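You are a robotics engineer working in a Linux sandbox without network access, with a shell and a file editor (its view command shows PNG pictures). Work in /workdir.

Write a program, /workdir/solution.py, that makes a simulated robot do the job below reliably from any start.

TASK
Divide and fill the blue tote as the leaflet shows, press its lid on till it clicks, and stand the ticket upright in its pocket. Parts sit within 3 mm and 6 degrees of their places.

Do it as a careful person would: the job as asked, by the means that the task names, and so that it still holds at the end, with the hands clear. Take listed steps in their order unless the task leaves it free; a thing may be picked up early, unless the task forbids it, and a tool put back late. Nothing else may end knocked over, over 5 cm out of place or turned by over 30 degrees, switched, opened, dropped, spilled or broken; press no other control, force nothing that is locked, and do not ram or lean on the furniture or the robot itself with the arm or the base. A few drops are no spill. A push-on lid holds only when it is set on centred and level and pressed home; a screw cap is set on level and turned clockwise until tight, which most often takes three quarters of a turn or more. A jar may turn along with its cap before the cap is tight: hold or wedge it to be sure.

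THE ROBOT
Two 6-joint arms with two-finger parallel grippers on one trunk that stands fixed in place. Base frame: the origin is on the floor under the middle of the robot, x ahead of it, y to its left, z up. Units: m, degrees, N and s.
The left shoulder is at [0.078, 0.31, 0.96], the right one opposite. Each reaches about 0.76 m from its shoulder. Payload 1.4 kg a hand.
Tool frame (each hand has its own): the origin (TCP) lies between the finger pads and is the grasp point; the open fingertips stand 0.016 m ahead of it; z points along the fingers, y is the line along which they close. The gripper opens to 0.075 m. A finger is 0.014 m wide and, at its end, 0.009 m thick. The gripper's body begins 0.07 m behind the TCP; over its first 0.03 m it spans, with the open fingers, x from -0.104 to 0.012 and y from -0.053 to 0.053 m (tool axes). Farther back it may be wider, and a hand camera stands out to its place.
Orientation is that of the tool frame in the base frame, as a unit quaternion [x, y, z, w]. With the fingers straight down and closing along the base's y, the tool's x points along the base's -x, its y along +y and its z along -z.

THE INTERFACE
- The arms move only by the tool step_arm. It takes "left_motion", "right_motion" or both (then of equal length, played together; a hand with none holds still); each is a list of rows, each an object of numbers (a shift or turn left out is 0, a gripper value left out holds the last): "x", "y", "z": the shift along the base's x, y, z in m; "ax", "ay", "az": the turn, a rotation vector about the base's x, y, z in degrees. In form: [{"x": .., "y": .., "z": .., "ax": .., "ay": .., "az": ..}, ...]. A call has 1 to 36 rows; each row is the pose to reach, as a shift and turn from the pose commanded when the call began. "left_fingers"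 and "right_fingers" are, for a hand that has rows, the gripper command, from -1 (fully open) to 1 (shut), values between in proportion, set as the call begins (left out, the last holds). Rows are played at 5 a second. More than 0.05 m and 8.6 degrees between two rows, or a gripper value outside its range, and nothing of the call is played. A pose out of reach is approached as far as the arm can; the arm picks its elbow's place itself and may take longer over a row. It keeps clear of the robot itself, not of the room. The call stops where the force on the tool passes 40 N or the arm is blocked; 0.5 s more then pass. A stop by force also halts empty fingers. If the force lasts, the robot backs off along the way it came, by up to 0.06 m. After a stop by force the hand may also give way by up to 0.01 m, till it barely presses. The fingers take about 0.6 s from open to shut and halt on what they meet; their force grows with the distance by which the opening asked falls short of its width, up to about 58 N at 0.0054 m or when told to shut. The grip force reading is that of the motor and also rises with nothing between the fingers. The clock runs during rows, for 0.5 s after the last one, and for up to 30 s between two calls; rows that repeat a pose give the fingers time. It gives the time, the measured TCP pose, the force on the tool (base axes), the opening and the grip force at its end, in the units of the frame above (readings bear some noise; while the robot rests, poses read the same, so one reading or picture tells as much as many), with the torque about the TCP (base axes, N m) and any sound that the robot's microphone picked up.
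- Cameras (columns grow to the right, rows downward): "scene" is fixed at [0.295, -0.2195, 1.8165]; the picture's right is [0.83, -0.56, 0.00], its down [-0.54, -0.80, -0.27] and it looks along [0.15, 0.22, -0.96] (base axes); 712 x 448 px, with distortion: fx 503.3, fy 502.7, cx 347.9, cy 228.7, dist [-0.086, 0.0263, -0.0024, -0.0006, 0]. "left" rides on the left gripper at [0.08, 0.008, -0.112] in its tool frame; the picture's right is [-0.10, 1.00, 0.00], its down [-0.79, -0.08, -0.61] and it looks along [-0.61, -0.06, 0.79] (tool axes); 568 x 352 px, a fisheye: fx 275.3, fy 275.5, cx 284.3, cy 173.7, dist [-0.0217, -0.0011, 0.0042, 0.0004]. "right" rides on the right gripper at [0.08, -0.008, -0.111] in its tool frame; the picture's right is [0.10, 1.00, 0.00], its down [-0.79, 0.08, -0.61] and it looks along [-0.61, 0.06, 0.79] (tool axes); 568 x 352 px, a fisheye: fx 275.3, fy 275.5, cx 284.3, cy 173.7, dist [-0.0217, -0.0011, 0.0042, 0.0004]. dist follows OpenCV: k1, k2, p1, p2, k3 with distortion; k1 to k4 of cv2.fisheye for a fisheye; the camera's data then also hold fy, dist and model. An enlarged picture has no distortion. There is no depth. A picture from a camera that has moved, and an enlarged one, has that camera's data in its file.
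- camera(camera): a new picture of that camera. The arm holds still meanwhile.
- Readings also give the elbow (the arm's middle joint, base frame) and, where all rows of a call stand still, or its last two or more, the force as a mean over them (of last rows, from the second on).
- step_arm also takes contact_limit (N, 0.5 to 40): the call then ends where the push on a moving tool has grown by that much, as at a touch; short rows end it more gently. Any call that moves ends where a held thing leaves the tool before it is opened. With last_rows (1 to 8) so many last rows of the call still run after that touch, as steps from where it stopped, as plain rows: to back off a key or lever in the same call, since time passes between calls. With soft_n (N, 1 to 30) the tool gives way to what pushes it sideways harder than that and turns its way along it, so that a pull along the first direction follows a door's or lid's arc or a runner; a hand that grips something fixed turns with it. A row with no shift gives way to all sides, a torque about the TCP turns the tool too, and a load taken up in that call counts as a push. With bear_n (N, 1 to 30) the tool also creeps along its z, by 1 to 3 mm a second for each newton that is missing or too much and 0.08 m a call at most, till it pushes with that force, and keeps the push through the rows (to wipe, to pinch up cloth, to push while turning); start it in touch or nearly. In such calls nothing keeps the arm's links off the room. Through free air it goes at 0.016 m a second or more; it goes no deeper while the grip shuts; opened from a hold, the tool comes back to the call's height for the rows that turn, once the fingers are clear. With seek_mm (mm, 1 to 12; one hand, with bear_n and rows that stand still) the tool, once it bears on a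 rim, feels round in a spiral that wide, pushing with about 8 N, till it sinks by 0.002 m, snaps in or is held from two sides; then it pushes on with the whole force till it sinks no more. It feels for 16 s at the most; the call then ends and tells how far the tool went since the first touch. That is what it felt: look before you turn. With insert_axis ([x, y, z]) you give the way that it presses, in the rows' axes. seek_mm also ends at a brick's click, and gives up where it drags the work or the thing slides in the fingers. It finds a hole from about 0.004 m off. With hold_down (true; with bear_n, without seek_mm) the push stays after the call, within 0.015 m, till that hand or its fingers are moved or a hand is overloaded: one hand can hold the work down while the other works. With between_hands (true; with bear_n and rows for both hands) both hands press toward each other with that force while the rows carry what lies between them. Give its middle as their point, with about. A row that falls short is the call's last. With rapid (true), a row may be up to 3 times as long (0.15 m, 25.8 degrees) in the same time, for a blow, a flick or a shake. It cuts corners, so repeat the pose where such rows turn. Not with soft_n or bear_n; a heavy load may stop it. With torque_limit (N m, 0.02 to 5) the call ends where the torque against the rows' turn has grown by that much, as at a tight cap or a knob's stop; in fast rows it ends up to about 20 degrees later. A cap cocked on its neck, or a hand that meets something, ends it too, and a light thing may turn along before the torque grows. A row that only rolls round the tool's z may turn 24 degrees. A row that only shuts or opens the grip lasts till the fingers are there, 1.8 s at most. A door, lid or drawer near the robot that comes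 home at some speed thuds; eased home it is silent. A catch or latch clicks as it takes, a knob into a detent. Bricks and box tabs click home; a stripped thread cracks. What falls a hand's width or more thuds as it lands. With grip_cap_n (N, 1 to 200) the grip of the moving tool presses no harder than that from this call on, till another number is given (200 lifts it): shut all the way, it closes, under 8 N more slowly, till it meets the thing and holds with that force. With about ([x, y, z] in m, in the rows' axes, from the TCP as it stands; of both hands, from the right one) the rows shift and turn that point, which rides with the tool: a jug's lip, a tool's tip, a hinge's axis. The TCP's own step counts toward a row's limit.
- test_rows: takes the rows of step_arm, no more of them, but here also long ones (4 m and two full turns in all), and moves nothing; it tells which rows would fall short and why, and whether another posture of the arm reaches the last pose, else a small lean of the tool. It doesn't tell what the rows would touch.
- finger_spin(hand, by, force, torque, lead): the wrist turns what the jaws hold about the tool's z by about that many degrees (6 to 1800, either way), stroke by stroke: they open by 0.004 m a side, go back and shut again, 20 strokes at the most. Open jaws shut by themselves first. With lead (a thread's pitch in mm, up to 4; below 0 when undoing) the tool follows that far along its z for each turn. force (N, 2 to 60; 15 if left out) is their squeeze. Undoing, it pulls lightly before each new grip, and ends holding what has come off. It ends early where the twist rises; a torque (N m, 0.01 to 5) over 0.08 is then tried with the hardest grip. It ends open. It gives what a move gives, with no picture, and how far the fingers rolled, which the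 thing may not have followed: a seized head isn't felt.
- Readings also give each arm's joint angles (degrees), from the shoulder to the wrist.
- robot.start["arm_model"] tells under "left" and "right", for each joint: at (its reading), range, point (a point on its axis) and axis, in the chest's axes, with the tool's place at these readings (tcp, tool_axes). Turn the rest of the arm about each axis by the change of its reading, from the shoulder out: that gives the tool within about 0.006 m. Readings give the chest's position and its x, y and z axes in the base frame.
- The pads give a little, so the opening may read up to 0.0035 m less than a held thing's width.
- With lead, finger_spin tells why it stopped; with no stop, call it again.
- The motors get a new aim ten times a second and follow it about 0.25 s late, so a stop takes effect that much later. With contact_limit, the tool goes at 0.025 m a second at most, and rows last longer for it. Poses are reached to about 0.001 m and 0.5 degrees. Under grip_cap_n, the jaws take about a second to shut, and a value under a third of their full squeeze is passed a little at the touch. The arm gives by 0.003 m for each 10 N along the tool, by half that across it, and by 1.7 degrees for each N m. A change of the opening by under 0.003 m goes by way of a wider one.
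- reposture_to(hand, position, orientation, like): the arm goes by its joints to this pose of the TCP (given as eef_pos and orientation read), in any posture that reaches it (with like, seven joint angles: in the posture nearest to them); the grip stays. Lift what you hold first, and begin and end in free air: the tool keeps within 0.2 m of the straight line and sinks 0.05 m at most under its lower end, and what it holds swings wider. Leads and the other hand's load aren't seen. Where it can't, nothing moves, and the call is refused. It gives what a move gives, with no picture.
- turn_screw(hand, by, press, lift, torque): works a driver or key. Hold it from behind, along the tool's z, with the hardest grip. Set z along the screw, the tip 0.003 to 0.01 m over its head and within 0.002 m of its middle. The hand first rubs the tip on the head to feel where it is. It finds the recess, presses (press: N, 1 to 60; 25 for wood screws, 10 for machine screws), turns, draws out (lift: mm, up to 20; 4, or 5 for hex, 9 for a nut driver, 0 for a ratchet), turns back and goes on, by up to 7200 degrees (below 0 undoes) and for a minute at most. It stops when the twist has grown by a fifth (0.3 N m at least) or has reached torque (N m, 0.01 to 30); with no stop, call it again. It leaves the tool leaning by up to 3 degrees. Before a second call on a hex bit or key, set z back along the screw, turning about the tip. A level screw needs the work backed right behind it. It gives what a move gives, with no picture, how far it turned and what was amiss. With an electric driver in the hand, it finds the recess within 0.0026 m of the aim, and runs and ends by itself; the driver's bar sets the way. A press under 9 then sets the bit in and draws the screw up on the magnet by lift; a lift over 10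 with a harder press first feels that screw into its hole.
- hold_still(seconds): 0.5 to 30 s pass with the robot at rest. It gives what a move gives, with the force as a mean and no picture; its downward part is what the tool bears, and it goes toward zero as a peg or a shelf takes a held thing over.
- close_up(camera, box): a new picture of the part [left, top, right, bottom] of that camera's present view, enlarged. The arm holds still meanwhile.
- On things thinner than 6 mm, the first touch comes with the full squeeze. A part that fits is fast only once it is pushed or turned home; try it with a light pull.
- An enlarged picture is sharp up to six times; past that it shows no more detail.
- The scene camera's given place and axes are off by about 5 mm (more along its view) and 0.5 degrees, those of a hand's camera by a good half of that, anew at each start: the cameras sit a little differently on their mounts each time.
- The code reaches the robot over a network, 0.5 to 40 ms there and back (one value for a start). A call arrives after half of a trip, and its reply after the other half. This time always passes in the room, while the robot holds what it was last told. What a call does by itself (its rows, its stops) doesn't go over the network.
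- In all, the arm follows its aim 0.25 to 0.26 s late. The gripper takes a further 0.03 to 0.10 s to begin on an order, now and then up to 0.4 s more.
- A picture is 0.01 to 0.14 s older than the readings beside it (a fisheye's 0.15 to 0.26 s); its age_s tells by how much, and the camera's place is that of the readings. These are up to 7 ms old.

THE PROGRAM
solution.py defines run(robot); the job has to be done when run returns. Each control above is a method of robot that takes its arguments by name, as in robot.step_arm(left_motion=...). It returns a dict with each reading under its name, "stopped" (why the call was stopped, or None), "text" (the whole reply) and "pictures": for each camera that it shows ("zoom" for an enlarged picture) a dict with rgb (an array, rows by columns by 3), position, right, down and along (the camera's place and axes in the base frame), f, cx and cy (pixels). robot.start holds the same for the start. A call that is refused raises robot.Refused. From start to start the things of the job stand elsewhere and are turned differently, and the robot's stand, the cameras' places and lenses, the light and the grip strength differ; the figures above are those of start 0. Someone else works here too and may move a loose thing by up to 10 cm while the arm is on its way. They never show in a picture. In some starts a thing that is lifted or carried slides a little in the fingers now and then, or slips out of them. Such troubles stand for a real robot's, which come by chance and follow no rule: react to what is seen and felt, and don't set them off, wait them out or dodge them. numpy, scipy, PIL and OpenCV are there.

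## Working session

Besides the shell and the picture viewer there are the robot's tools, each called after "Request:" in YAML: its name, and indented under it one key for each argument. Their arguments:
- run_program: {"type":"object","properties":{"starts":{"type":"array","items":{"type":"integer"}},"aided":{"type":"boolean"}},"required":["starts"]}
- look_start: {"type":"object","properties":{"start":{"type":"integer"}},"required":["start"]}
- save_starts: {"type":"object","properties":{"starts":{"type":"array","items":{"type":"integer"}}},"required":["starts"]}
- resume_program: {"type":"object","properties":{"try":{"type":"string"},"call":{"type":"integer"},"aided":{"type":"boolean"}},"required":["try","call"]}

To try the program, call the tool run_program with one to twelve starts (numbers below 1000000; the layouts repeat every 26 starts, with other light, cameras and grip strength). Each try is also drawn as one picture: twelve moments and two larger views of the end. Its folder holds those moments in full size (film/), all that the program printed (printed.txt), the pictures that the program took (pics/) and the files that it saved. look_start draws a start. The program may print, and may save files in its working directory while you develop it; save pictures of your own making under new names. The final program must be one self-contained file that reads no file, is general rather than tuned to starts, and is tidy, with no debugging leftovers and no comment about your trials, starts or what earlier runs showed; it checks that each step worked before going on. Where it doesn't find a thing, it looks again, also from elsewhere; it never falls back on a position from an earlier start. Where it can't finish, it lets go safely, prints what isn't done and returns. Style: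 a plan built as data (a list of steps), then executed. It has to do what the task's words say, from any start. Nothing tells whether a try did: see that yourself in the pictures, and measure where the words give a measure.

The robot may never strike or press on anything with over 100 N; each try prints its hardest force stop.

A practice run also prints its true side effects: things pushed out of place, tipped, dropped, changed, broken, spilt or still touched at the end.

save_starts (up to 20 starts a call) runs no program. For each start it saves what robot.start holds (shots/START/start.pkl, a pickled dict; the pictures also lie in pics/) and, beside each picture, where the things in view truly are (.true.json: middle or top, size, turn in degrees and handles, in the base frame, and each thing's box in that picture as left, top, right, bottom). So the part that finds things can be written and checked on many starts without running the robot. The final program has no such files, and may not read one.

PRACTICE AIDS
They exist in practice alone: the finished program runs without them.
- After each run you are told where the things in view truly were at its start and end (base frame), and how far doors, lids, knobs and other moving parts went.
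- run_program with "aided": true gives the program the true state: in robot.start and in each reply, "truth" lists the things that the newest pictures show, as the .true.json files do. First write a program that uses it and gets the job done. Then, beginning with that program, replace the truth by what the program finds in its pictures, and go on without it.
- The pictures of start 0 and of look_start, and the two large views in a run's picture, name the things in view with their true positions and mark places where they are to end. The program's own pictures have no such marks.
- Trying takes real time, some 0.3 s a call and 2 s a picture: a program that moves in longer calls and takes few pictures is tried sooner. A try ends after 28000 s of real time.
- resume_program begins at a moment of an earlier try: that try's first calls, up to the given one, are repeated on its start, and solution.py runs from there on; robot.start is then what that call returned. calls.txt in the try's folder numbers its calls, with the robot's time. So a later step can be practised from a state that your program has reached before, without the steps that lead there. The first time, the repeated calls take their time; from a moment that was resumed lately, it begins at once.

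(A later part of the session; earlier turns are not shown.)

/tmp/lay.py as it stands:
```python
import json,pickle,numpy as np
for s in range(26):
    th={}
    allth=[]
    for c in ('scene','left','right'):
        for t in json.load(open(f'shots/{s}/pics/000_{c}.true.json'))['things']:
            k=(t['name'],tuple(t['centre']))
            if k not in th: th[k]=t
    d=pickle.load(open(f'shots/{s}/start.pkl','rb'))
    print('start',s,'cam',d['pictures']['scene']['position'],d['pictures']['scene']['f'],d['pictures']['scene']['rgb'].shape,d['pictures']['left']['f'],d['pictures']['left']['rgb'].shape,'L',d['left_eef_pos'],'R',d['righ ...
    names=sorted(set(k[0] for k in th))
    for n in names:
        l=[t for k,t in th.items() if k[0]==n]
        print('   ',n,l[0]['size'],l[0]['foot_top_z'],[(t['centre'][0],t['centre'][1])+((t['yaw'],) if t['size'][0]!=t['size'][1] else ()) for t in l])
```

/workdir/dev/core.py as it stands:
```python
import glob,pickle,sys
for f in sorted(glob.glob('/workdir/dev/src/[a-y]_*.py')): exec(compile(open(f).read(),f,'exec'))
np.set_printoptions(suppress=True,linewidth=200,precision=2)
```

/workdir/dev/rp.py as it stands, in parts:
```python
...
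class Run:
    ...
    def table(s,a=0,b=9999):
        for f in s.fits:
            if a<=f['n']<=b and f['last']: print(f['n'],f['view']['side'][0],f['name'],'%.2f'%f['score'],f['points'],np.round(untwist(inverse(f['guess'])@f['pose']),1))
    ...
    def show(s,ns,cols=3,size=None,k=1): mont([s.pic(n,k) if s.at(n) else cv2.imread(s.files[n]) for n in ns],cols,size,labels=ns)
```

```bash
cd /workdir/dev; cat devtail.py build.sh; cat why.py; head -30 dv.py; grep -n "" ../runs/036_start130/notes.txt | sed -n '/short/,$p' | cut -c1-170 | head -90
```

```text
# ---------------------------------------------------------------- development only
import pickle, time, traceback
np.set_printoptions(suppress=True, linewidth=200, precision=1)
SHAPES = {s.name: s for s in (TOTE, CLOSED, LID, RACK, LONG, SHORT, TICKET) + TUBES}
class Proxy:
    def __init__(self, robot): self.robot, self.start, self.Refused, self.n, self.last, self.calls = robot, robot.start, robot.Refused, 0, robot.start, []
    def __getattr__(self, name):
        def call(**k):
            r = getattr(self.robot, name)(**k); self.n += 1
            if name != 'close_up':
                self.last = r; self.calls.append((self.n, {a: b for a, b in r.items() if a not in ('pictures', 'truth')}))
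                tail = r['text'].split('\n')[0]
                if 'commanded pose now' in r['text'] and not r['stopped'] or r.get('heard') and 'snap' not in str(r['heard']):
                    print('  #%d' % self.n, r['stopped'], [l[:150] for l in r['text'].split('\n') if any(w in l for w in ('click', 'thud', 'heard', 'sound', 'short'))])
            else: self.truth = r.get('truth')
            return r
        return call
FITS = []
NOTES = open('notes.txt', 'w')
def note(*a):
    print('#%d' % PROXY.n, *a, file=NOTES, flush=True)
    if a[0] in LOUD: print('#%d' % PROXY.n, *a)
LOUD = ('LID', 'PRESS', 'TROUBLE')
_init, _fit = View.__init__, View.fit
def init(self, picture, arm, hands):
    _init(self, picture, arm, hands); self.n = PROXY.n; self.truth = PROXY.truth
    self.rec = dict(n=self.n, side=arm.side, q=arm.q, f=self.focal, c=self.centre, hands=[(h.width, h.pose) for h in hands], truth=self.truth, offset=arm.offset, mount=arm.mount)
def fit(self, group, guess, spread, others=()):
    m = _fit(self, group, guess, spread, others)
    FITS.append(dict(view=self.rec, offset=self.arm.offset, mount=self.arm.mount, group=[(s.name, p) for s, p in group], guess=guess, spread=spread, others=[(s.name, p) for s, p in others], pose=m.pose, score=m.score, points=m.points, info=m.information, last=self.n == PROXY.n))
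    return m
View.__init__, View.fit = init, fit
def save(w, extra=None):
    ix = lambda b: None if b is None else b.side if isinstance(b, Arm) else w.things.index(b)
    pickle.dump(dict(arms=[{k: v for k, v in a.__dict__.items() if k not in ('robot', 'reply', 'lens')} for a in w.arms], lens=[{k: v for k, v in a.lens.items() if k != 'rgb'} for a in w.arms],
                     things=[(t.name, t.local, ix(t.base)) for t in w.things], extra=extra, n=PROXY.n), open('state%03d.pkl' % PROXY.n, 'wb'))
def restore(cls, robot, path):
    d = pickle.load(open(path, 'rb')); w = cls.__new__(cls); w.arms = []
    for a, lens in zip(d['arms'], d['lens']):
        arm = Arm.__new__(Arm); arm.__dict__.update(a); arm.robot, arm.lens, arm.reply = robot, lens, robot.start; w.arms.append(arm)
    w.left, w.right = w.arms; w.things = []
    for n, local, _ in d['things']: t = Thing(SHAPES[n], local); w.things.append(t)
    for t, (_, _, b) in zip(w.things, d['things']): t.base = None if b is None else getattr(w, b) if isinstance(b, str) else w.things[b]
    w.tote, w.lid, w.rack = [[t for t in w.things if t.shape is s][0] for s in (TOTE, LID, RACK)]; PROXY.n = d['n']
    return w, d['extra']
job = run
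def run(robot):
    global PROXY
    PROXY = Proxy(robot); t0 = time.time()
    try: main(PROXY)
    except Exception: traceback.print_exc(limit=-3, file=__import__('sys').stdout)
    finally: pickle.dump((FITS, PROXY.calls), open('log.pkl', 'wb')); print('calls', PROXY.n, 'time', PROXY.last['time'])
cd /workdir; if [ -z "$1" ]; then cat dev/src/[a-y]_*.py > solution.py; else cat dev/src/[a-y]_*.py dev/devtail.py dev/$1 > solution.py; fi; python3 -c "import ast;ast.parse(open('solution.py').read())"; wc -l solution.py
from rp import *
import re,sys
R=Run(sys.argv[1]); a,b=int(sys.argv[2]),int(sys.argv[3]); side=sys.argv[4]
for n,r in R.calls.items():
    if a<=n<=b: print(n,np.array(r[side+'_eef_pos'])*1e3,np.delete(r[side+'_joint angles'],2),r[side+'_ft_force'],round(r[side+'_width']*1e3,1),[l for l in r['text'].split('\n') if not re.match(r'(time|left_|right_|chest|truth|left joints|right joints)',l)])
from core import *
from mont import mont
from lay import layout
MOUNT={'left':twist([79.9,7.7,-111.5,-28.43,-31.34,91.76]),'right':twist([80.2,-7.9,-111.5,-30.58,-27.72,81.10])}
def q6(r,h): q=r[h+'_joint angles']; return np.array([q[0],q[1],q[3],q[4],q[5],q[6]])
class FakeArm:
    def __init__(s,r,h): s.sign=1 if h=='left' else -1; s.q=q6(r,h); s.width=r[h+'_width']*1e3; s.mount=MOUNT[h]; s.offset=np.zeros(6)
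    def eye_at(s,q): return forward(s.sign,q+s.offset)@s.mount
    @property
    def pose(s): return forward(s.sign,s.q+s.offset)
def oldviews(run):
    log=pickle.load(open(f'/workdir/runs/{run}/log.pkl','rb')); V={}
    for i,(n,k,r) in enumerate(log):
        if 'left_eef_pos' in r: last=r
        if n=='close_up' and k['camera']!='scene':
            a=FakeArm(last,k['camera']); V[i]=View(r['pictures']['zoom'],a,[a]); V[i].raw=r['pictures']['zoom']['rgb']; V[i].truth=r.get('truth')
    names=sorted(int(f.split('/')[-1][:3]) for f in glob.glob(f'/workdir/runs/{run}/pics/*zoom.png'))
    return dict(zip(names,V.values()))
def overlay(v,items,k=1,mask=True,others=()):
    im=np.ascontiguousarray(getattr(v,'raw',v.rgb).astype(np.uint8)[...,::-1])
    if mask: im[cv2.morphologyEx(v.free,cv2.MORPH_GRADIENT,np.ones((2,2),np.uint8))>0]=(255,0,255)
    im=cv2.resize(im,None,fx=k,fy=k,interpolation=cv2.INTER_CUBIC)
    for j,(g,T) in enumerate(items):
        for u in v.contour(g,T,others)[0]: cv2.circle(im,tuple(np.round(((u+.5)*k-.5)*8).astype(int)),6,[(0,255,0),(0,255,255),(0,0,255)][j%3],-1,cv2.LINE_AA,3)
    return im
def one(s): return [(s,np.eye(4))]
def tpose(t):
    T=standing(t['centre'][0]*1e3,t['centre'][1]*1e3,t['foot_top_z'][0]*1e3,t['yaw'])
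    return T@shift(y=5.5) if t['name']=='blue tote' else T
def show(T): return np.r_[T[:3,3],untwist(turn('z',-bearing(T[:,0]))@T)[3:5],bearing(T[:,0])]
72:#111 TAKE short divider left 10 4.5
73:#112 miss [-0.  -1.2  1.6 -1.2  0.3 -0.1] [ 0.   2.3  7.7 -7.8  0.   0. ]
74:#113 hover rack [ 0.5  0.7 -2.4 -0.8 -0.2  0.1]
75:#114 miss [-0.2 -0.2  0.3 -0.3  0.  -0.2] [ 0.   2.3  5.3 -6.8  0.   0. ]
76:#115 hover rack [ 0.7  1.7 -1.1 -0.3 -0.1  0.1]
77:#116 down [ 0.8  1.6 -0.9  0.1  0.1  0. ]
78:#117 width 1.5
79:#120 miss [-0.1 -1.2  3.  -2.7 -1.2 -0.1] [ 0.   2.3  6.4 -7.3  0.   0. ]
80:#121 hover tote [-0.7 -0.1 -2.1 -1.2  1.5 -0.2]
81:#122 miss [-0.2 -0.1 -0.2 -0.2 -0.5  0. ] [ 0.   2.3  5.5 -6.9  0.   0. ]
82:#123 hover tote [-0.  -2.1  1.2 -0.5  0.1  0.2]
83:#124 miss [-0.1 -0.  -0.1 -0.1 -0.3 -0.1] [ 0.   2.3  5.5 -6.9  0.   0. ]
84:#125 hover tote [ 0.5 -1.   0.7 -0.3  0.3 -0. ]
85:#126 miss [ 0.  -0.3  0.3 -0.4  0.1  0. ] [ 0.   2.3  5.5 -6.9  0.   0. ]
86:#127 hover tote [ 0.2 -0.9  0.8 -0.4 -0.2  0.1]
87:#128 lower -8 [-0.1 -0.2 -7.9  0.1  0.1  0.1] [0.3, -0.6, 1.3]
88:#129 lower -3 [-0.2  0.3  6.6  0.3  0.2  0.1] [-1.7, 0.6, 3.7]
89:#130 lower -10.567177763994096 [-0.2  0.3  3.   0.4  0.   0. ] [-1.0, 0.3, 6.6]
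90:#133 PLACED short divider (True, True) [-20.9   0.    4.4] [ 0.  -0.6  0.4 -0.3  0.1  0.1]
91:#133 TAKE short divider left 20 5.6
92:#135 miss [-0.3 -2.7  5.1 -3.6 -0.  -0.1] [ 0.   2.3  4.9 -6.5  0.   0. ]
93:#136 hover rack [ 2.6  1.1 -1.2 -1.  -0.4 -0.1]
94:#137 miss [-0.  -0.7  0.7 -1.1 -0.1 -0.1] [ 0.   2.3  7.1 -7.5  0.   0. ]
95:#138 hover rack [-1.4  2.7 -1.6 -0.7 -0.3  0.4]
96:#139 miss [-0.1 -0.3  0.7 -0.3 -0.2 -0.2] [ 0.   2.3  7.  -7.5  0.   0. ]
97:#140 hover rack [ 0.7 -0.2 -0.6 -0.1 -0.1  0.1]
98:#141 down [ 0.6  0.1 -0.7 -0.1 -0.1  0.1]
99:#142 width 1.4
100:#145 miss [-0.1 -2.   4.4 -3.7 -1.1 -0.2] [ 0.   2.3  8.9 -8.4  0.   0. ]
101:#146 hover tote [-2.8 -1.  -1.8 -1.8  0.4 -0.4]
102:#147 miss [-0.2  0.2 -0.2  0.2 -0.2  0.3] [ 0.   2.3  7.8 -7.9  0.   0. ]
103:#148 hover tote [ 0.7  0.4 -0.9 -0.1 -0.2  0.5]
104:#149 lower -8 [-0.1 -0.3 -6.3 -0.  -0.1  0.4] [-0.8, 0.6, 0.8]
105:#150 lower -3 [ 0.6 -0.5 13.8 -0.  -0.5  0.3] [-3.6, 3.1, 5.7]
106:#152 miss [-0.  -0.3  1.  -0.9 -0.1  0. ] [ 0.   2.3  9.7 -8.8  0.   0. ]
107:#153 hover tote [ 0.4 -0.4 -1.5 -0.2 -0.2  0.3]
108:#154 miss [-0.1  0.1 -0.9  0.6 -0.2 -0. ] [ 0.   2.3  7.9 -7.9  0.   0. ]
109:#155 hover tote [ 0.9 -1.6  2.8 -0.3  0.2  0.1]
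110:#156 miss [-0.1 -0.4  0.8 -0.9  0.   0. ] [ 0.   2.3  7.9 -7.9  0.   0. ]
111:#157 hover tote [ 0.3 -1.4 -0.  -0.5 -0.2 -0. ]
112:#158 miss [-0.1  0.4 -0.3  0.  -0.1 -0. ] [ 0.   2.3  7.9 -7.9  0.   0. ]
113:#159 hover tote [ 0.4 -0.2 -1.3  0.   0.   0.1]
114:#160 lower -8 [-0.6 -0.3 -6.8 -0.   0.  -0. ] [0.6, 0.0, 1.0]
115:#161 lower -3 [-0.2  0.3 15.   0.1 -0.5 -0.2] [-0.9, -0.4, 6.1]
116:#163 miss [ 0.   0.2 -0.   0.1  0.1 -0. ] [ 0.   2.3  9.5 -8.7  0.   0. ]
117:#164 hover tote [-0.3  1.1 -2.   0.3 -0.1  0.1]
118:#165 miss [ 0.  -0.2 -0.3  0.1 -0.1  0. ] [ 0.   2.3  7.9 -8.   0.   0. ]
119:#166 hover tote [ 0.3 -1.4  3.1 -0.3 -0.1 -0. ]
120:#167 miss [ 0.   0.1  0.1 -0.1  0.  -0. ] [ 0.   2.3  7.9 -7.9  0.   0. ]
121:#168 hover tote [ 0.2  0.1 -1.2  0.  -0.   0. ]
122:#169 lower -8 [-0.3  0.8 -7.6  0.1 -0.   0. ] [-1.6, 2.4, 0.3]
123:#170 lower -3 [ 0.8  0.6 15.1 -0.1 -0.6 -0. ] [-0.8, 0.3, 7.0]
124:#172 miss [-0.1 -0.3  0.6 -0.2  0.1  0.1] [ 0.   2.3  9.7 -8.8  0.   0. ]
125:#173 hover tote [ 1.   0.8  0.3 -0.1  0.   0.5]
126:#174 miss [ 0.   0.1  0.2 -0.3 -0.2 -0. ] [ 0.   2.3  7.9 -7.9  0.   0. ]
127:#175 hover tote [-0.7 -0.2 -2.4  0.   0.2 -0.1]
128:#176 lower -8 [-0.1  0.  -8.6  0.2  0.2 -0.1] [-1.9, 2.5, 0.7]
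129:#177 lower -3 [ 0.3 -0.2 15.8  0.1 -0.6 -0.3] [-2.4, 2.0, 5.7]
130:#179 miss [ 0.1  0.   0.  -0.2 -0.   0.1] [ 0.   2.3  9.4 -8.7  0.   0. ]
131:#180 hover tote [-0.3 -0.4  0.3 -0.1 -0.1  0.3]
132:#181 miss [-0.   0.5 -0.5  0.5  0.1 -0.1] [ 0.   2.3  7.8 -7.9  0.   0. ]
133:#182 hover tote [ 0.3  1.5 -3.   0.6  0.  -0.2]
134:#183 miss [-0.  -0.1 -0.1  0.3  0.   0.2] [ 0.   2.3  7.9 -7.9  0.   0. ]
135:#184 hover tote [-0.3  0.1  1.5  0.  -0.1  0.1]
136:#185 lower -8 [-0.6 -0.2 -6.  -0.1 -0.2  0.1] [-1.8, 2.4, 0.9]
137:#186 lower -3 [ 0.2 -0.2 17.  -0.1 -0.4  0.2] [-1.3, 1.2, 6.5]
138:#188 miss [-0.  -0.6  0.9 -0.7 -0.1 -0.1] [ 0.   2.3  9.5 -8.7  0.   0. ]
139:#189 hover tote [ 0.1  0.1  1.4 -0.3 -0.2  0.2]
140:#190 miss [-0.1 -0.   0.3 -0.3 -0.2 -0.1] [ 0.   2.3  7.9 -7.9  0.   0. ]
141:#191 hover tote [ 0.9  0.5 -1.  -0.   0.2  0. ]
142:#192 miss [-0.1 -0.2  0.3 -0.3 -0.1 -0.1] [ 0.   2.3  7.9 -7.9  0.   0. ]
143:#193 hover tote [-0.2 -0.7  0.4 -0.2 -0.  -0. ]
144:#194 lower -8 [-1.  -0.1 -5.   0.1  0.1 -0.1] [-0.8, 0.2, 2.3]
145:#195 lower -3 [-0.1 -0.2 17.7  0.2 -0.6 -0.2] [-1.2, 0.4, 5.0]
146:#196 trouble the short divider doesn't go into its slots
147:#199 miss [ 0.  -0.  -0.5  0.3  0.1  0.1] [ 0.   2.3  9.4 -8.7  0.   0. ]
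148:#200 hover tote [ 0.6  0.1  2.  -0.2 -0.2  0.3]
149:#201 miss [ 0.1  0.1 -0.1  0.1  0.   0.2] [ 0.   2.3  8.  -8.   0.   0. ]
150:#202 hover tote [-0.3  0.1 -1.   0.1  0.   0.1]
151:#203 lower -8 [-0.3 -0.5 -5.9  0.1 -0.1  0.1] [0.4, 0.8, 1.1]
152:#204 lower -3 [ 0.3  0.2 16.3  0.2 -0.7  0. ] [-0.8, -0.1, 5.8]
153:#206 miss [ 0.2  0.2 -0.1  0.1  0.1  0.1] [ 0.   2.3  9.8 -8.8  0.   0. ]
154:#207 hover tote [-1.   0.2 -0.1  0.1 -0.2  0. ]
155:#208 miss [-0.   0.3 -0.5  0.3  0.   0.1] [ 0.   2.3  8.  -8.   0.   0. ]
156:#209 hover tote [ 0.5 -0.  -1.   0.2  0.1  0. ]
157:#210 lower -8 [ 0.3  0.4 -7.8  0.3  0.1 -0.1] [-2.1, 3.0, 0.8]
158:#211 lower -3 [ 0.4  0.3 17.8  0.3 -0.4 -0.1] [-2.8, 0.9, 6.9]
159:#213 miss [ 0.   0.3 -0.8  0.6 -0.   0.1] [ 0.   2.3  9.7 -8.8  0.   0. ]
160:#214 hover tote [-0.3 -0.7  0.6  0.1 -0.1  0.4]
161:#215 miss [ 0.   0.   0.  -0.2 -0.  -0.2] [ 0.   2.3  7.9 -7.9  0.   0. ]
```

Request:
run_program:
  starts: [130,136]
  aided: true

```text
start 130: the program ran to its end; ended at 972 s after 488 calls; force stops 0; side effects: none; picture: runs/037_start130/film.png
truly, at the start (base frame, m): blue tote middle [0.452, -0.001, 0.765], turned 16.0 degrees; long divider middle [0.476, 0.22, 0.765], turned -76.0 degrees; short divider middle [0.549, 0.238, 0.765], turned -76.0 degrees; long divider middle [0.513, 0.229, 0.765], turned -76.0 degrees; short divider middle [0.586, 0.247, 0.765], turned -76.0 degrees; blacked spacer tube middle [0.526, 0.115, 0.77], turned -104.0 degrees; blacked spacer tube middle [0.527, -0.427, 0.77], turned 141.0 degrees; blacked spacer tube middle [0.522, -0.165, 0.77], turned -121.0 degrees; grooved chrome ferrule middle [0.469, -0.13, 0.77], turned -27.0 degrees; grooved chrome ferrule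 middle [0.469, -0.22, 0.77], turned 127.0 degrees; grooved chrome ferrule middle [0.589, -0.254, 0.77], turned -9.0 degrees; anodised grip sleeve middle [0.596, -0.377, 0.77], turned 52.0 degrees; anodised grip sleeve middle [0.396, 0.128, 0.77], turned 105.0 degrees; anodised grip sleeve middle [0.445, -0.35, 0.77], turned 115.0 degrees; batch ticket middle [0.439, 0.211, 0.768], turned -76.0 degrees; tote lid middle [0.653, -0.009, 0.767], turned -92.0 degrees
truly, at the end (base frame, m): blue tote middle [0.44, -0.002, 0.765], turned -57.0 degrees; long divider middle [0.455, 0.007, 0.766], turned -57.0 degrees; blacked spacer tube middle [0.433, -0.059, 0.777], turned -73.0 degrees; blacked spacer tube middle [0.411, -0.02, 0.777], turned -173.0 degrees; blacked spacer tube middle [0.388, 0.016, 0.777], turned -89.0 degrees; grooved chrome ferrule middle [0.44, -0.002, 0.777], turned -12.0 degrees; grooved chrome ferrule middle [0.417, 0.035, 0.777], turned 143.0 degrees; grooved chrome ferrule middle [0.463, -0.038, 0.777], turned 21.0 degrees; anodised grip sleeve middle [0.495, -0.019, 0.777], turned 50.0 degrees; anodised grip sleeve middle [0.45, 0.053, 0.777], turned 108.0 degrees; anodised grip sleeve middle [0.471, 0.019, 0.777], turned 167.0 degrees; batch ticket middle [0.391, -0.034, 0.769], turned 122.0 degrees; tote lid middle [0.444, 0.0, 0.808], turned -58.0 degrees; divider stand middle [0.498, 0.225, 0.749], turned -71.0 degrees
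#47 RELAY lid [654.5 -21.4 740. ] [612.1   0.7 740. ] right 47
#72 DRAW 2 [7.2 6.8 5.7 6.8 5.3 6.4 4.9 5.6 4.7]
#77 DRAW [ 0.  -2.   0.2 -0.8  0.2  0.2]
#325 FOUND black tube [ 448.3 -162.6  740. ] [-69.5  15.2   1.8] 0 [(0.51, 164), (0.61, 166)]
Trouble while trying to stand a black tube in its cell: the black tube wasn't where it had been
The tote is filled and shut, and the ticket stands in its pocket.
calls 488 time 971.6

start 136: the program ran to its end; ended at 1216 s after 629 calls; force stops 0; side effects: none; picture: runs/037_start136/film.png
truly, at the start (base frame, m): blue tote middle [0.388, 0.071, 0.765], turned 92.0 degrees; long divider middle [0.378, 0.329, 0.765], turned -85.0 degrees; short divider middle [0.454, 0.335, 0.765], turned -85.0 degrees; long divider middle [0.416, 0.332, 0.765], turned -85.0 degrees; short divider middle [0.491, 0.338, 0.765], turned -85.0 degrees; blacked spacer tube middle [0.373, 0.231, 0.77], turned -172.0 degrees; blacked spacer tube middle [0.499, -0.127, 0.77], turned 80.0 degrees; blacked spacer tube middle [0.485, -0.208, 0.77], turned 168.0 degrees; grooved chrome ferrule middle [0.417, -0.107, 0.77], turned 13.0 degrees; grooved chrome ferrule middle [0.37, -0.294, 0.77], turned -103.0 degrees; grooved chrome ferrule middle [0.61, 0.253, 0.77], turned -61.0 degrees; anodised grip sleeve middle [0.395, -0.238, 0.77], turned 15.0 degrees; anodised grip sleeve middle [0.624, -0.056, 0.77], turned -34.0 degrees; anodised grip sleeve middle [0.357, -0.101, 0.77], turned 100.0 degrees; batch ticket middle [0.34, 0.325, 0.768], turned -85.0 degrees; tote lid middle [0.594, 0.09, 0.767], turned -90.0 degrees
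truly, at the end (base frame, m): blue tote middle [0.384, 0.081, 0.765], turned 147.0 degrees; long divider middle [0.374, 0.066, 0.766], turned 147.0 degrees; short divider middle [0.399, 0.065, 0.766], turned -123.0 degrees; long divider middle [0.394, 0.097, 0.766], turned 147.0 degrees; short divider middle [0.364, 0.088, 0.766], turned -123.0 degrees; blacked spacer tube middle [0.367, 0.132, 0.777], turned -132.0 degrees; blacked spacer tube middle [0.438, 0.086, 0.777], turned 95.0 degrees; blacked spacer tube middle [0.404, 0.111, 0.777], turned -151.0 degrees; grooved chrome ferrule middle [0.389, 0.08, 0.777], turned 41.0 degrees; grooved chrome ferrule middle [0.42, 0.058, 0.777], turned -48.0 degrees; grooved chrome ferrule middle [0.348, 0.105, 0.777], turned -10.0 degrees; anodised grip sleeve middle [0.399, 0.026, 0.777], turned -4.0 degrees; anodised grip sleeve middle [0.363, 0.049, 0.777], turned 126.0 degrees; batch ticket middle [0.416, 0.129, 0.769], turned -34.0 degrees; tote lid middle [0.381, 0.077, 0.808], turned -34.0 degrees; divider stand middle [0.415, 0.332, 0.749], turned -84.0 degrees
Trouble while trying to slot in a short divider: the short divider doesn't go into its slots
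Trouble while trying to slot in a short divider: the short divider doesn't go into its slots
Trouble while trying to slot in a short divider: the short divider doesn't go into its slots
Trouble while trying to slot in a short divider: the short divider doesn't go into its slots
Trouble while trying to press the lid on till it clicks: the left arm stopped: stopped in row 9 (left hand): the held thing left the tool; the commanded pose is now the measured one
#561 DROP lid [586.2  81.  818.7] [-161.6 -128.2   75.6]
#563 FOUND lid [580.4  83.4 740.9] [-5.8  2.4  0.9] 1 [(0.9, 336)]
The tote is filled and shut, and the ticket stands in its pocket.
calls 629 time 1215.8
```

```bash
cd /workdir/dev; grep -v miss ../runs/037_start136/notes.txt | sed -n '/TAKE long/,/TAKE red/p' | grep -v "hover" | cut -c1-150 | head -70; echo; grep -v miss ../runs/037_start130/notes.txt | sed -n '/TAKE long/,/TAKE red/p' | grep -v "hover" | cut -c1-150 | head -40
```

```text
#47 TAKE long divider left 10 3.1
#52 down [ 0.5  0.8  0.6 -0.2  0.1 -0.1]
#53 width 1.7
#66 lower -8 [-0.1 -0.  -7.8 -0.1  0.1 -0. ] [0.8, 0.1, 1.4]
#67 lower -3 [ 0.1 -0.7  1.2 -0.1  0.  -0. ] [0.7, 0.3, 4.4]
#68 lower -5.241827944177999 [ 0.1 -0.7  1.2 -0.1  0.  -0. ] [0.6, -0.1, 5.1]
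#71 PLACED long divider (True, True) [-0.  14.4  5.7] [ 0.  -1.4  1.7 -1.7 -0.5 -0.2]
#71 TAKE long divider left 10 3.1
#77 down [ 0.1 -1.8 -0.2 -0.1  0.3 -0.1]
#78 width 1.4
#85 lower -8 [-0.  -0.1 -6.8  0.2  0.1 -0.3] [1.0, -0.3, 1.2]
#86 lower -3 [-0.1  0.2  0.8  0.3  0.1 -0.2] [0.6, -0.1, 5.1]
#89 PLACED long divider (True, True) [ -0.  -22.9   5.8] [ 0.  -1.1  1.8 -1.3 -0.3 -0.2]
#89 TAKE short divider left 10 4.8
#95 down [-0.5 -0.6 -0.6  0.1  0.2 -0.1]
#96 width 1.4
#104 lower -8 [-0.6  0.9  3.4  0.   0.7 -0.2] [-1.2, -0.5, 7.2]
#118 lower -8 [-1.5  1.2  5.   0.2  0.6 -0.2] [0.5, -1.8, 7.8]
#128 lower -8 [0.  1.  5.1 0.3 0.6 0.1] [-1.7, 0.7, 7.2]
#134 lower -8 [-1.7  1.   5.3  0.1  0.5 -0.1] [0.8, -0.3, 8.3]
#140 lower -8 [1.  0.8 5.  0.2 0.7 0.1] [0.5, -0.8, 8.1]
#146 lower -8 [-0.4  0.2  6.9  0.2  0.6  0.1] [-0.6, -0.2, 8.4]
#147 trouble the short divider doesn't go into its slots
#154 lower -8 [-0.8  0.7  5.4  0.2  0.4  0. ] [0.6, 0.4, 8.1]
#162 lower -8 [-1.2  1.4  5.2  0.5  0.6 -0.2] [0.3, 0.5, 8.7]
#172 lower -8 [-0.2  0.5  5.5  0.3  0.6  0.2] [0.5, -0.6, 8.7]
#178 lower -8 [-1.3  1.5  5.5  0.3  0.4 -0. ] [-1.0, 0.9, 7.2]
#190 lower -8 [ 0.6  0.9  6.1  0.3  0.3 -0.1] [-1.0, 0.4, 7.7]
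#196 lower -8 [-0.2  1.4  5.4  0.2  0.4 -0. ] [0.4, -0.1, 7.8]
#197 trouble the short divider doesn't go into its slots
#206 lower -8 [ 0.7  0.3  0.8  0.7  0.1 -0.2] [-0.5, -0.8, 7.4]
#216 lower -8 [-0.9  0.1  2.1 -0.2  0.5 -0. ] [0.9, 0.5, 6.8]
#222 lower -8 [ 0.2 -0.1  2.5 -0.1  0.3  0. ] [0.6, -0.1, 7.0]
#228 lower -8 [-1.2  0.8  3.2  0.1  0.6  0.1] [0.2, 0.0, 7.3]
#234 lower -8 [1.2 0.3 2.6 0.2 0.3 0.2] [0.6, -1.6, 7.7]
#242 lower -8 [-0.3 -0.   3.6  0.1  0.3 -0. ] [1.9, -0.5, 8.3]
#243 trouble the short divider doesn't go into its slots
#252 lower -8 [1.1 0.9 3.5 0.1 0.1 0.1] [1.6, -1.5, 7.4]
#258 lower -8 [-1.5  0.4  3.4 -0.1  0.3  0.3] [2.2, -0.4, 7.6]
#264 lower -8 [ 1.3 -0.7  3.2 -0.2  0.1 -0.1] [1.8, -0.5, 6.9]
#270 lower -8 [-0.7 -0.1  5.2 -0.   0.2 -0.2] [-0.4, -0.4, 7.7]
#276 lower -8 [ 1.8  0.7  2.5  0.1  0.1 -0. ] [0.4, 0.0, 6.3]
#284 lower -8 [-0.3  1.   1.7  0.2  0.3  0.1] [0.4, 0.9, 5.8]
#285 trouble the short divider doesn't go into its slots
#296 lower -8 [ 0.   0.1  3.  -0.1 -0.1  0.2] [0.7, 0.2, 6.1]
#304 lower -8 [-0.1 -0.1 -8.2 -0.1  0.5  0.1] [0.2, 1.1, 1.2]
#305 lower -3 [ 0.6  0.7  9.8  0.  -1.2  0.3] [0.1, 2.7, 6.9]
#311 lower -8 [-0.3 -0.1 -7.8 -0.1  0.6  0.1] [0.8, -0.6, 2.0]
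#312 lower -3 [ 0.4  0.5  8.5 -0.1  0.   0.1] [-0.1, 1.5, 6.9]
#313 lower -12.45864626311959 [ 0.4  0.6  7.7 -0.1  0.   0.1] [-1.0, 2.7, 10.7]
#316 PLACED short divider (True, True) [-22.   -0.1   5.3] [-0.1  0.5  1.3  0.8  0.7 -0.1]
#316 TAKE short divider left 10 4.8
#323 down [ 1.2  0.2 -0.2  0.   0.2  0.1]
#324 width 1.8
#330 lower -8 [ 0.7 -0.8 -7.8  0.1 -0.2 -0. ] [1.9, -1.2, 0.8]
#331 lower -3 [ 0.5  0.6  2.2  0.2 -0.2  0.1] [0.2, -1.1, 5.4]
#332 lower -6.177886639592316 [-0.5  0.   1.2  0.1 -0.1  0.2] [-0.4, -0.9, 6.8]
#335 PLACED short divider (True, True) [20.2 -0.   5.5] [-0.   1.3  1.5  1.5  0.6 -0. ]
#335 TAKE red sleeve right 22 1.9

#65 TAKE long divider left 10 3.1
#71 down [-0.9 -0.4 -0.7 -0.3  0.2  0.1]
#72 width 1.6
#72 DRAW 2 [7.2 6.8 5.7 6.8 5.3 6.4 4.9 5.6 4.7]
#77 DRAW [ 0.  -2.   0.2 -0.8  0.2  0.2]
#83 lower -8 [ 1.1 -0.5  1.1 -0.2  0.  -0.1] [1.1, -0.9, 4.7]
#91 lower -8 [ 0.4 -0.3 -9.9 -0.2  0.  -0.1] [1.4, -0.1, 0.5]
#92 lower -3 [ 0.9 -0.  -0.8 -0.1 -0.   0. ] [-0.1, 0.3, 3.3]
#95 PLACED long divider (True, True) [ 0.  12.5  4.9] [ 0.  -0.5  0.9 -0.6  0.   0. ]
#95 TAKE long divider left 10 3.0
#100 down [-0.4  0.7  0.1 -0.1 -0.   0.1]
#101 width 1.6
#111 lower -8 [ 0.2  0.2 -8.5  0.1  0.3 -0.1] [0.3, 0.5, 0.7]
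#112 lower -3 [ 0.   0.3  2.8  0.   0.3 -0. ] [0.3, 0.4, 3.9]
#113 lower -6.800718511646323 [ 0.1  0.4  2.8  0.1  0.2 -0. ] [4.3, -2.4, 6.9]
#116 PLACED long divider (True, True) [  0.  -24.5   4.8] [ 0.  -0.5  0.8 -0.5 -0.3 -0.2]
#116 TAKE short divider left 10 4.5
#121 down [ 0.   1.5  0.5 -0.4  0.1 -0.2]
#122 width 1.5
#131 lower -8 [-0.9  0.1 -7.6 -0.1  0.4  0.1] [-2.6, 3.2, 0.8]
#132 lower -3 [-0.6  0.5  8.3  0.3  0.2  0. ] [-0.9, 0.7, 4.3]
#133 lower -12.260422680767647 [-1.2 -0.4  5.1  0.2  0.2 -0.1] [-2.5, 0.3, 7.3]
#136 PLACED short divider (True, True) [-21.    0.    4.6] [ 0.  -0.5  0.6 -0.1  0.1  0.1]
#136 TAKE short divider left 20 5.6
#142 down [ 0.6  1.6 -0.2 -0.1 -0.1  0.1]
#143 width 1.5
#152 lower -8 [ 0.1  0.1 -5.7 -0.1 -0.2  0.1] [0.3, -0.8, 0.7]
#153 lower -3 [-0.2 -0.2  9.7  0.  -0.3  0. ] [-1.5, -0.2, 3.7]
#163 lower -8 [-0.7  0.6 -8.3  0.1  0.1 -0. ] [-0.6, 1.1, 0.6]
#164 lower -3 [-0.4  0.4  9.   0.2 -0.4 -0.2] [-0.4, 0.3, 3.7]
#165 lower -12.993664422293591 [ 1.1  0.4  3.3  0.2 -0.8 -0.1] [-0.5, -1.5, 7.5]
#168 PLACED short divider (True, True) [21.9  0.   5. ] [ 0.  -0.4  1.  -0.6 -0.4  0. ]
#168 TAKE red sleeve right 22 1.7
```

```bash
cd /workdir/dev; cat > /tmp/a.py <<'E'
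from rp import *
R=Run('037_start136'); R.table(88,130); R.table(290,317)
R.show([103,117,127,139,215,303],cols=3,size=(640,480))
E
cp /tmp/a.py a7.py; python3 a7.py; cat mont.py
```

```text
89 l tote 0.91 535 [-0.9 -1.1  0.6 -0.1  0.1  0. ]
89 l long divider 0.97 179 [ 0.  -1.1  1.8 -1.3 -0.3 -0.2]
92 l rack 0.77 588 [-0.8  0.   0.4 -0.2 -0.1  0.2]
92 l short divider 0.94 124 [ 0.3  0.  -0.   0.   0.  -0. ]
92 l short divider 0.96 166 [ 0.1  0.   0.   0.  -0.   0. ]
92 l ticket 0.59 66 [ 0.7 -0.  -0.   0.   0.   0. ]
92 l rack 0.79 589 [-0.   0.   0.  -0.7  0.1 -0. ]
92 l short divider 0.94 124 [ 0.1  0.  -0.  -0.   0.  -0. ]
92 l short divider 0.96 166 [ 0.1  0.   0.   0.   0.  -0. ]
92 l ticket 0.58 66 [ 0.1 -0.  -0.   0.   0.   0. ]
92 l rack 0.79 589 [-0.   0.  -0.  -0.6  0.1 -0. ]
94 l rack 0.81 588 [ 0.5  0.5  0.6  0.1  0.1 -0. ]
94 l short divider 0.95 171 [ 0.2  0.   0.   0.  -0.   0. ]
94 l short divider 0.95 125 [ 0.1  0.   0.   0.   0.  -0. ]
94 l ticket 0.57 64 [ 0.9  0.  -0.  -2.6  0.   0. ]
94 l rack 0.81 587 [-0.   0.  -0.  -0.6  0.1  0. ]
94 l short divider 0.95 171 [ 0.  0.  0.  0. -0.  0.]
94 l short divider 0.94 127 [ 0.  0.  0.  0.  0. -0.]
94 l ticket 0.57 64 [ 0.1  0.  -0.   0.   0.   0. ]
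94 l rack 0.81 589 [-0.   0.  -0.  -0.5  0.1 -0. ]
99 l short divider 0.93 97 [ 0.6  0.5  0.3 -0.1  0.1  0.2]
99 l tote 0.99 451 [ 1.1  0.5 -0.1  0.3 -0.1 -0.3]
101 l short divider 0.93 96 [ 0.3 -0.1  0.4 -0.1 -0.1  0.2]
101 l tote 0.99 448 [-0.2  0.3  0.1 -0.   0.  -0. ]
103 l short divider 0.93 96 [ 0.2 -0.1  0.3 -0.1 -0.1  0.2]
103 l tote 0.99 447 [-0.5 -0.2 -0.   0.   0.   0.1]
107 l short divider 0.93 96 [ 0.1 -0.2  0.3 -0.1 -0.1  0.2]
107 l tote 0.99 452 [ 0.2  0.3 -0.1  0.   0.  -0. ]
109 l short divider 0.92 96 [ 0.2 -0.1  0.3 -0.1  0.2  0.2]
109 l tote 0.99 445 [ 0.2 -0.3 -0.1 -0.1 -0.1 -0. ]
111 l short divider 0.92 96 [ 0.1 -0.1  0.3 -0.1  0.1  0.1]
111 l tote 0.99 446 [-0.7 -0.4  0.1  0.   0.1  0.1]
113 l short divider 0.92 96 [ 0.1 -0.1  0.3 -0.1 -0.   0.2]
113 l tote 1.00 448 [ 0.6  0.3  0.1  0.  -0.  -0.1]
115 l short divider 0.92 96 [ 0.1 -0.   0.2 -0.1 -0.   0.2]
115 l tote 0.99 448 [-0.2  0.1  0.1 -0.   0.1 -0. ]
117 l short divider 0.92 96 [ 0.1 -0.   0.2 -0.   0.   0.1]
117 l tote 0.99 447 [ 0.2  0.2 -0.5 -0.  -0.1  0. ]
121 l short divider 0.92 96 [ 0.  -0.1  0.1 -0.   0.   0.1]
121 l tote 0.99 451 [-0.   0.1 -0.   0.1  0.1 -0. ]
123 l short divider 0.92 96 [ 0.1  0.   0.2 -0.   0.2  0.1]
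123 l tote 0.99 443 [ 0.7  0.3 -0.3 -0.  -0.1  0. ]
125 l short divider 0.92 96 [-0.  -0.1  0.2 -0.   0.1  0.1]
125 l tote 0.99 445 [-1.  -0.7  0.5  0.   0.1  0.1]
127 l short divider 0.92 96 [ 0.1 -0.   0.1 -0.   0.   0.1]
127 l tote 0.99 446 [ 0.4  0.   0.3 -0.  -0.  -0. ]
291 l short divider 0.94 93 [-0.1  0.1 -0.1  0.1  0.3 -0. ]
291 l tote 0.99 277 [-0.2  0.8  0.3 -0.2  0.3  0.1]
293 l short divider 0.95 93 [ 0.   0.1 -0.1  0.1 -0.  -0.1]
293 l tote 0.95 281 [ 0.1 -0.5 -0.   0.  -0.1  0.1]
295 l short divider 0.94 93 [-0.   0.  -0.1  0.1  0.  -0. ]
295 l tote 0.99 277 [-0.5  0.3  0.3 -0.1  0.2 -0.1]
299 l short divider 0.82 92 [-0.9  0.1 -0.1  0.1  0.9 -0.1]
299 l tote 0.99 282 [ 1.1  0.5 -0.3  0.1 -0.5 -0.1]
301 l short divider 0.94 91 [-2.3  0.2 -0.4  0.1  2.7  0. ]
301 l tote 0.97 276 [-0.4 -0.4  0.1 -0.   0.4  0. ]
303 l short divider 0.96 91 [-0.5  0.1 -0.5  0.1  1.3  0.1]
303 l tote 0.93 273 [ 0.3 -0.5 -0.  -0.2 -0.   0. ]
308 l short divider 0.92 92 [-0.2  0.1 -0.5  0.   0.6  0.1]
308 l tote 0.93 273 [ 0.5  0.5 -0.  -0.  -0.   0. ]
310 l short divider 0.93 92 [ 0.   0.1 -0.6  0.   0.5  0.1]
310 l tote 1.00 208 [ 0.5  0.4 -0.   0.1  0.  -0. ]
316 l tote 0.95 268 [ 0.7  0.4  0.9 -0.1 -0.4 -0. ]
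316 l short divider 0.91 156 [-0.1  0.5  1.3  0.8  0.7 -0.1]
import sys,cv2,numpy as np
def mont(ims,cols=3,size=None,out='/tmp/m.png',labels=None):
    h=max(i.shape[0] for i in ims); w=max(i.shape[1] for i in ims)
    o=[]
    for k,i in enumerate(ims):
        c=np.zeros((h,w,3),np.uint8); c[:i.shape[0],:i.shape[1]]=i
        if size: c=cv2.resize(c,None,fx=size/w,fy=size/w,interpolation=cv2.INTER_AREA if size<w else cv2.INTER_CUBIC)
        if labels: cv2.putText(c,str(labels[k]),(4,16),0,0.55,(0,255,255),1)
        o.append(c)
    while len(o)%cols: o.append(o[0]*0)
    cv2.imwrite(out,np.vstack([np.hstack(o[i:i+cols]) for i in range(0,len(o),cols)]))
if __name__=='__main__':
    f=sys.argv[3:]
    mont([cv2.imread(x) for x in f],int(sys.argv[1]),int(sys.argv[2]) or None,labels=[x.split('/')[-1] for x in f])Traceback (most recent call last):
  File "/workdir/dev/a7.py", line 3, in <module>
    R.show([103,117,127,139,215,303],cols=3,size=(640,480))
    ~~~~~~^^^^^^^^^^^^^^^^^^^^^^^^^^^^^^^^^^^^^^^^^^^^^^^^^
  File "/workdir/dev/rp.py", line 26, in show
    def show(s,ns,cols=3,size=None,k=1): mont([s.pic(n,k) if s.at(n) else cv2.imread(s.files[n]) for n in ns],cols,size,labels=ns)
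                                         ~~~~^^^^^^^^^^^^^^^^^^^^^^^^^^^^^^^^^^^^^^^^^^^^^^^^^^^^^^^^^^^^^^^^^^^^^^^^^^^^^^^^^^^^^
  File "/workdir/dev/mont.py", line 7, in mont
    if size: c=cv2.resize(c,None,fx=size/w,fy=size/w,interpolation=cv2.INTER_AREA if size<w else cv2.INTER_CUBIC)
                                    ~~~~^~
TypeError: unsupported operand type(s) for /: 'tuple' and 'int'
```

View /tmp/m.png

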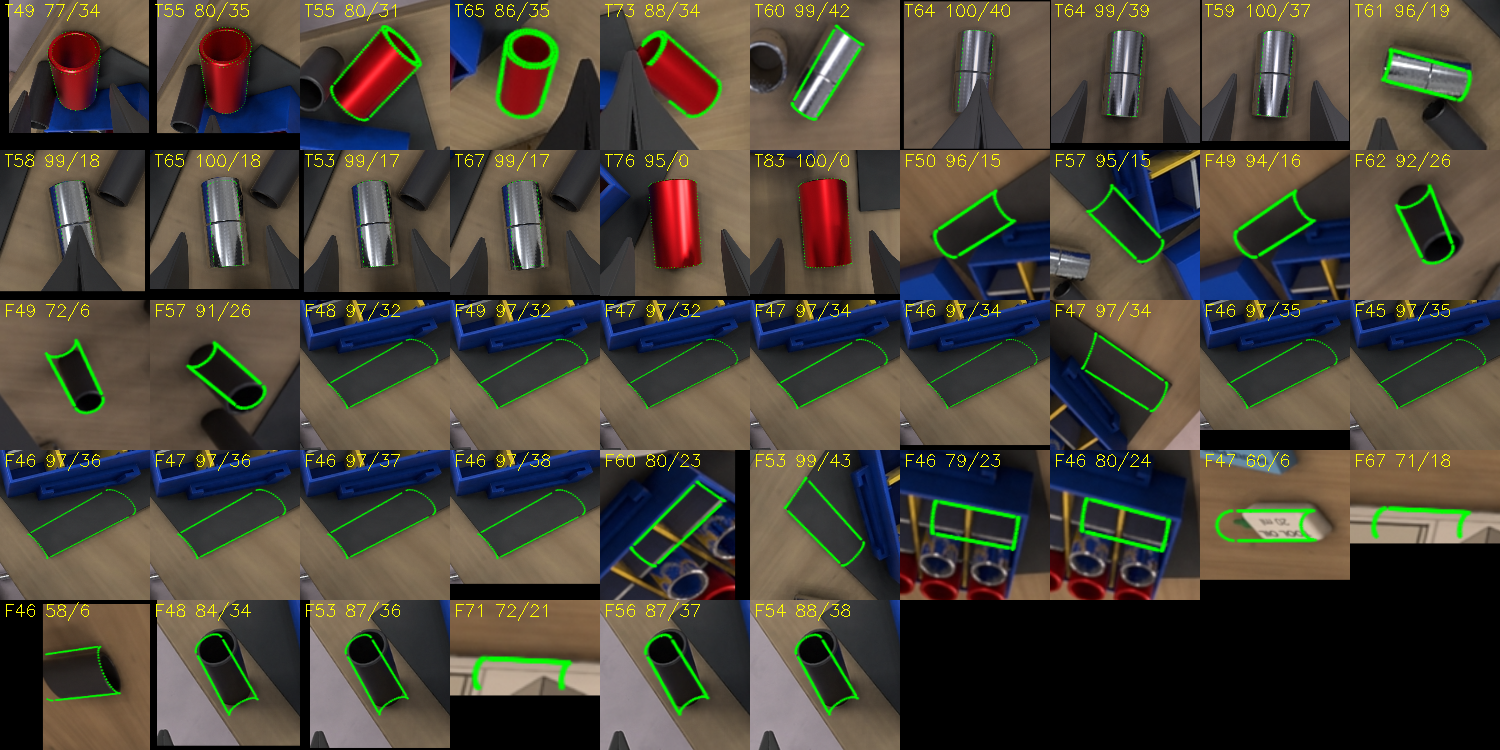

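```bash
cd /workdir/dev; cat > a7.py <<'E'
from rp import *
R=Run('037_start136')
R.show([103,127,215,303],cols=2,size=800)
E
python3 a7.py
```

```text
(no output)
```

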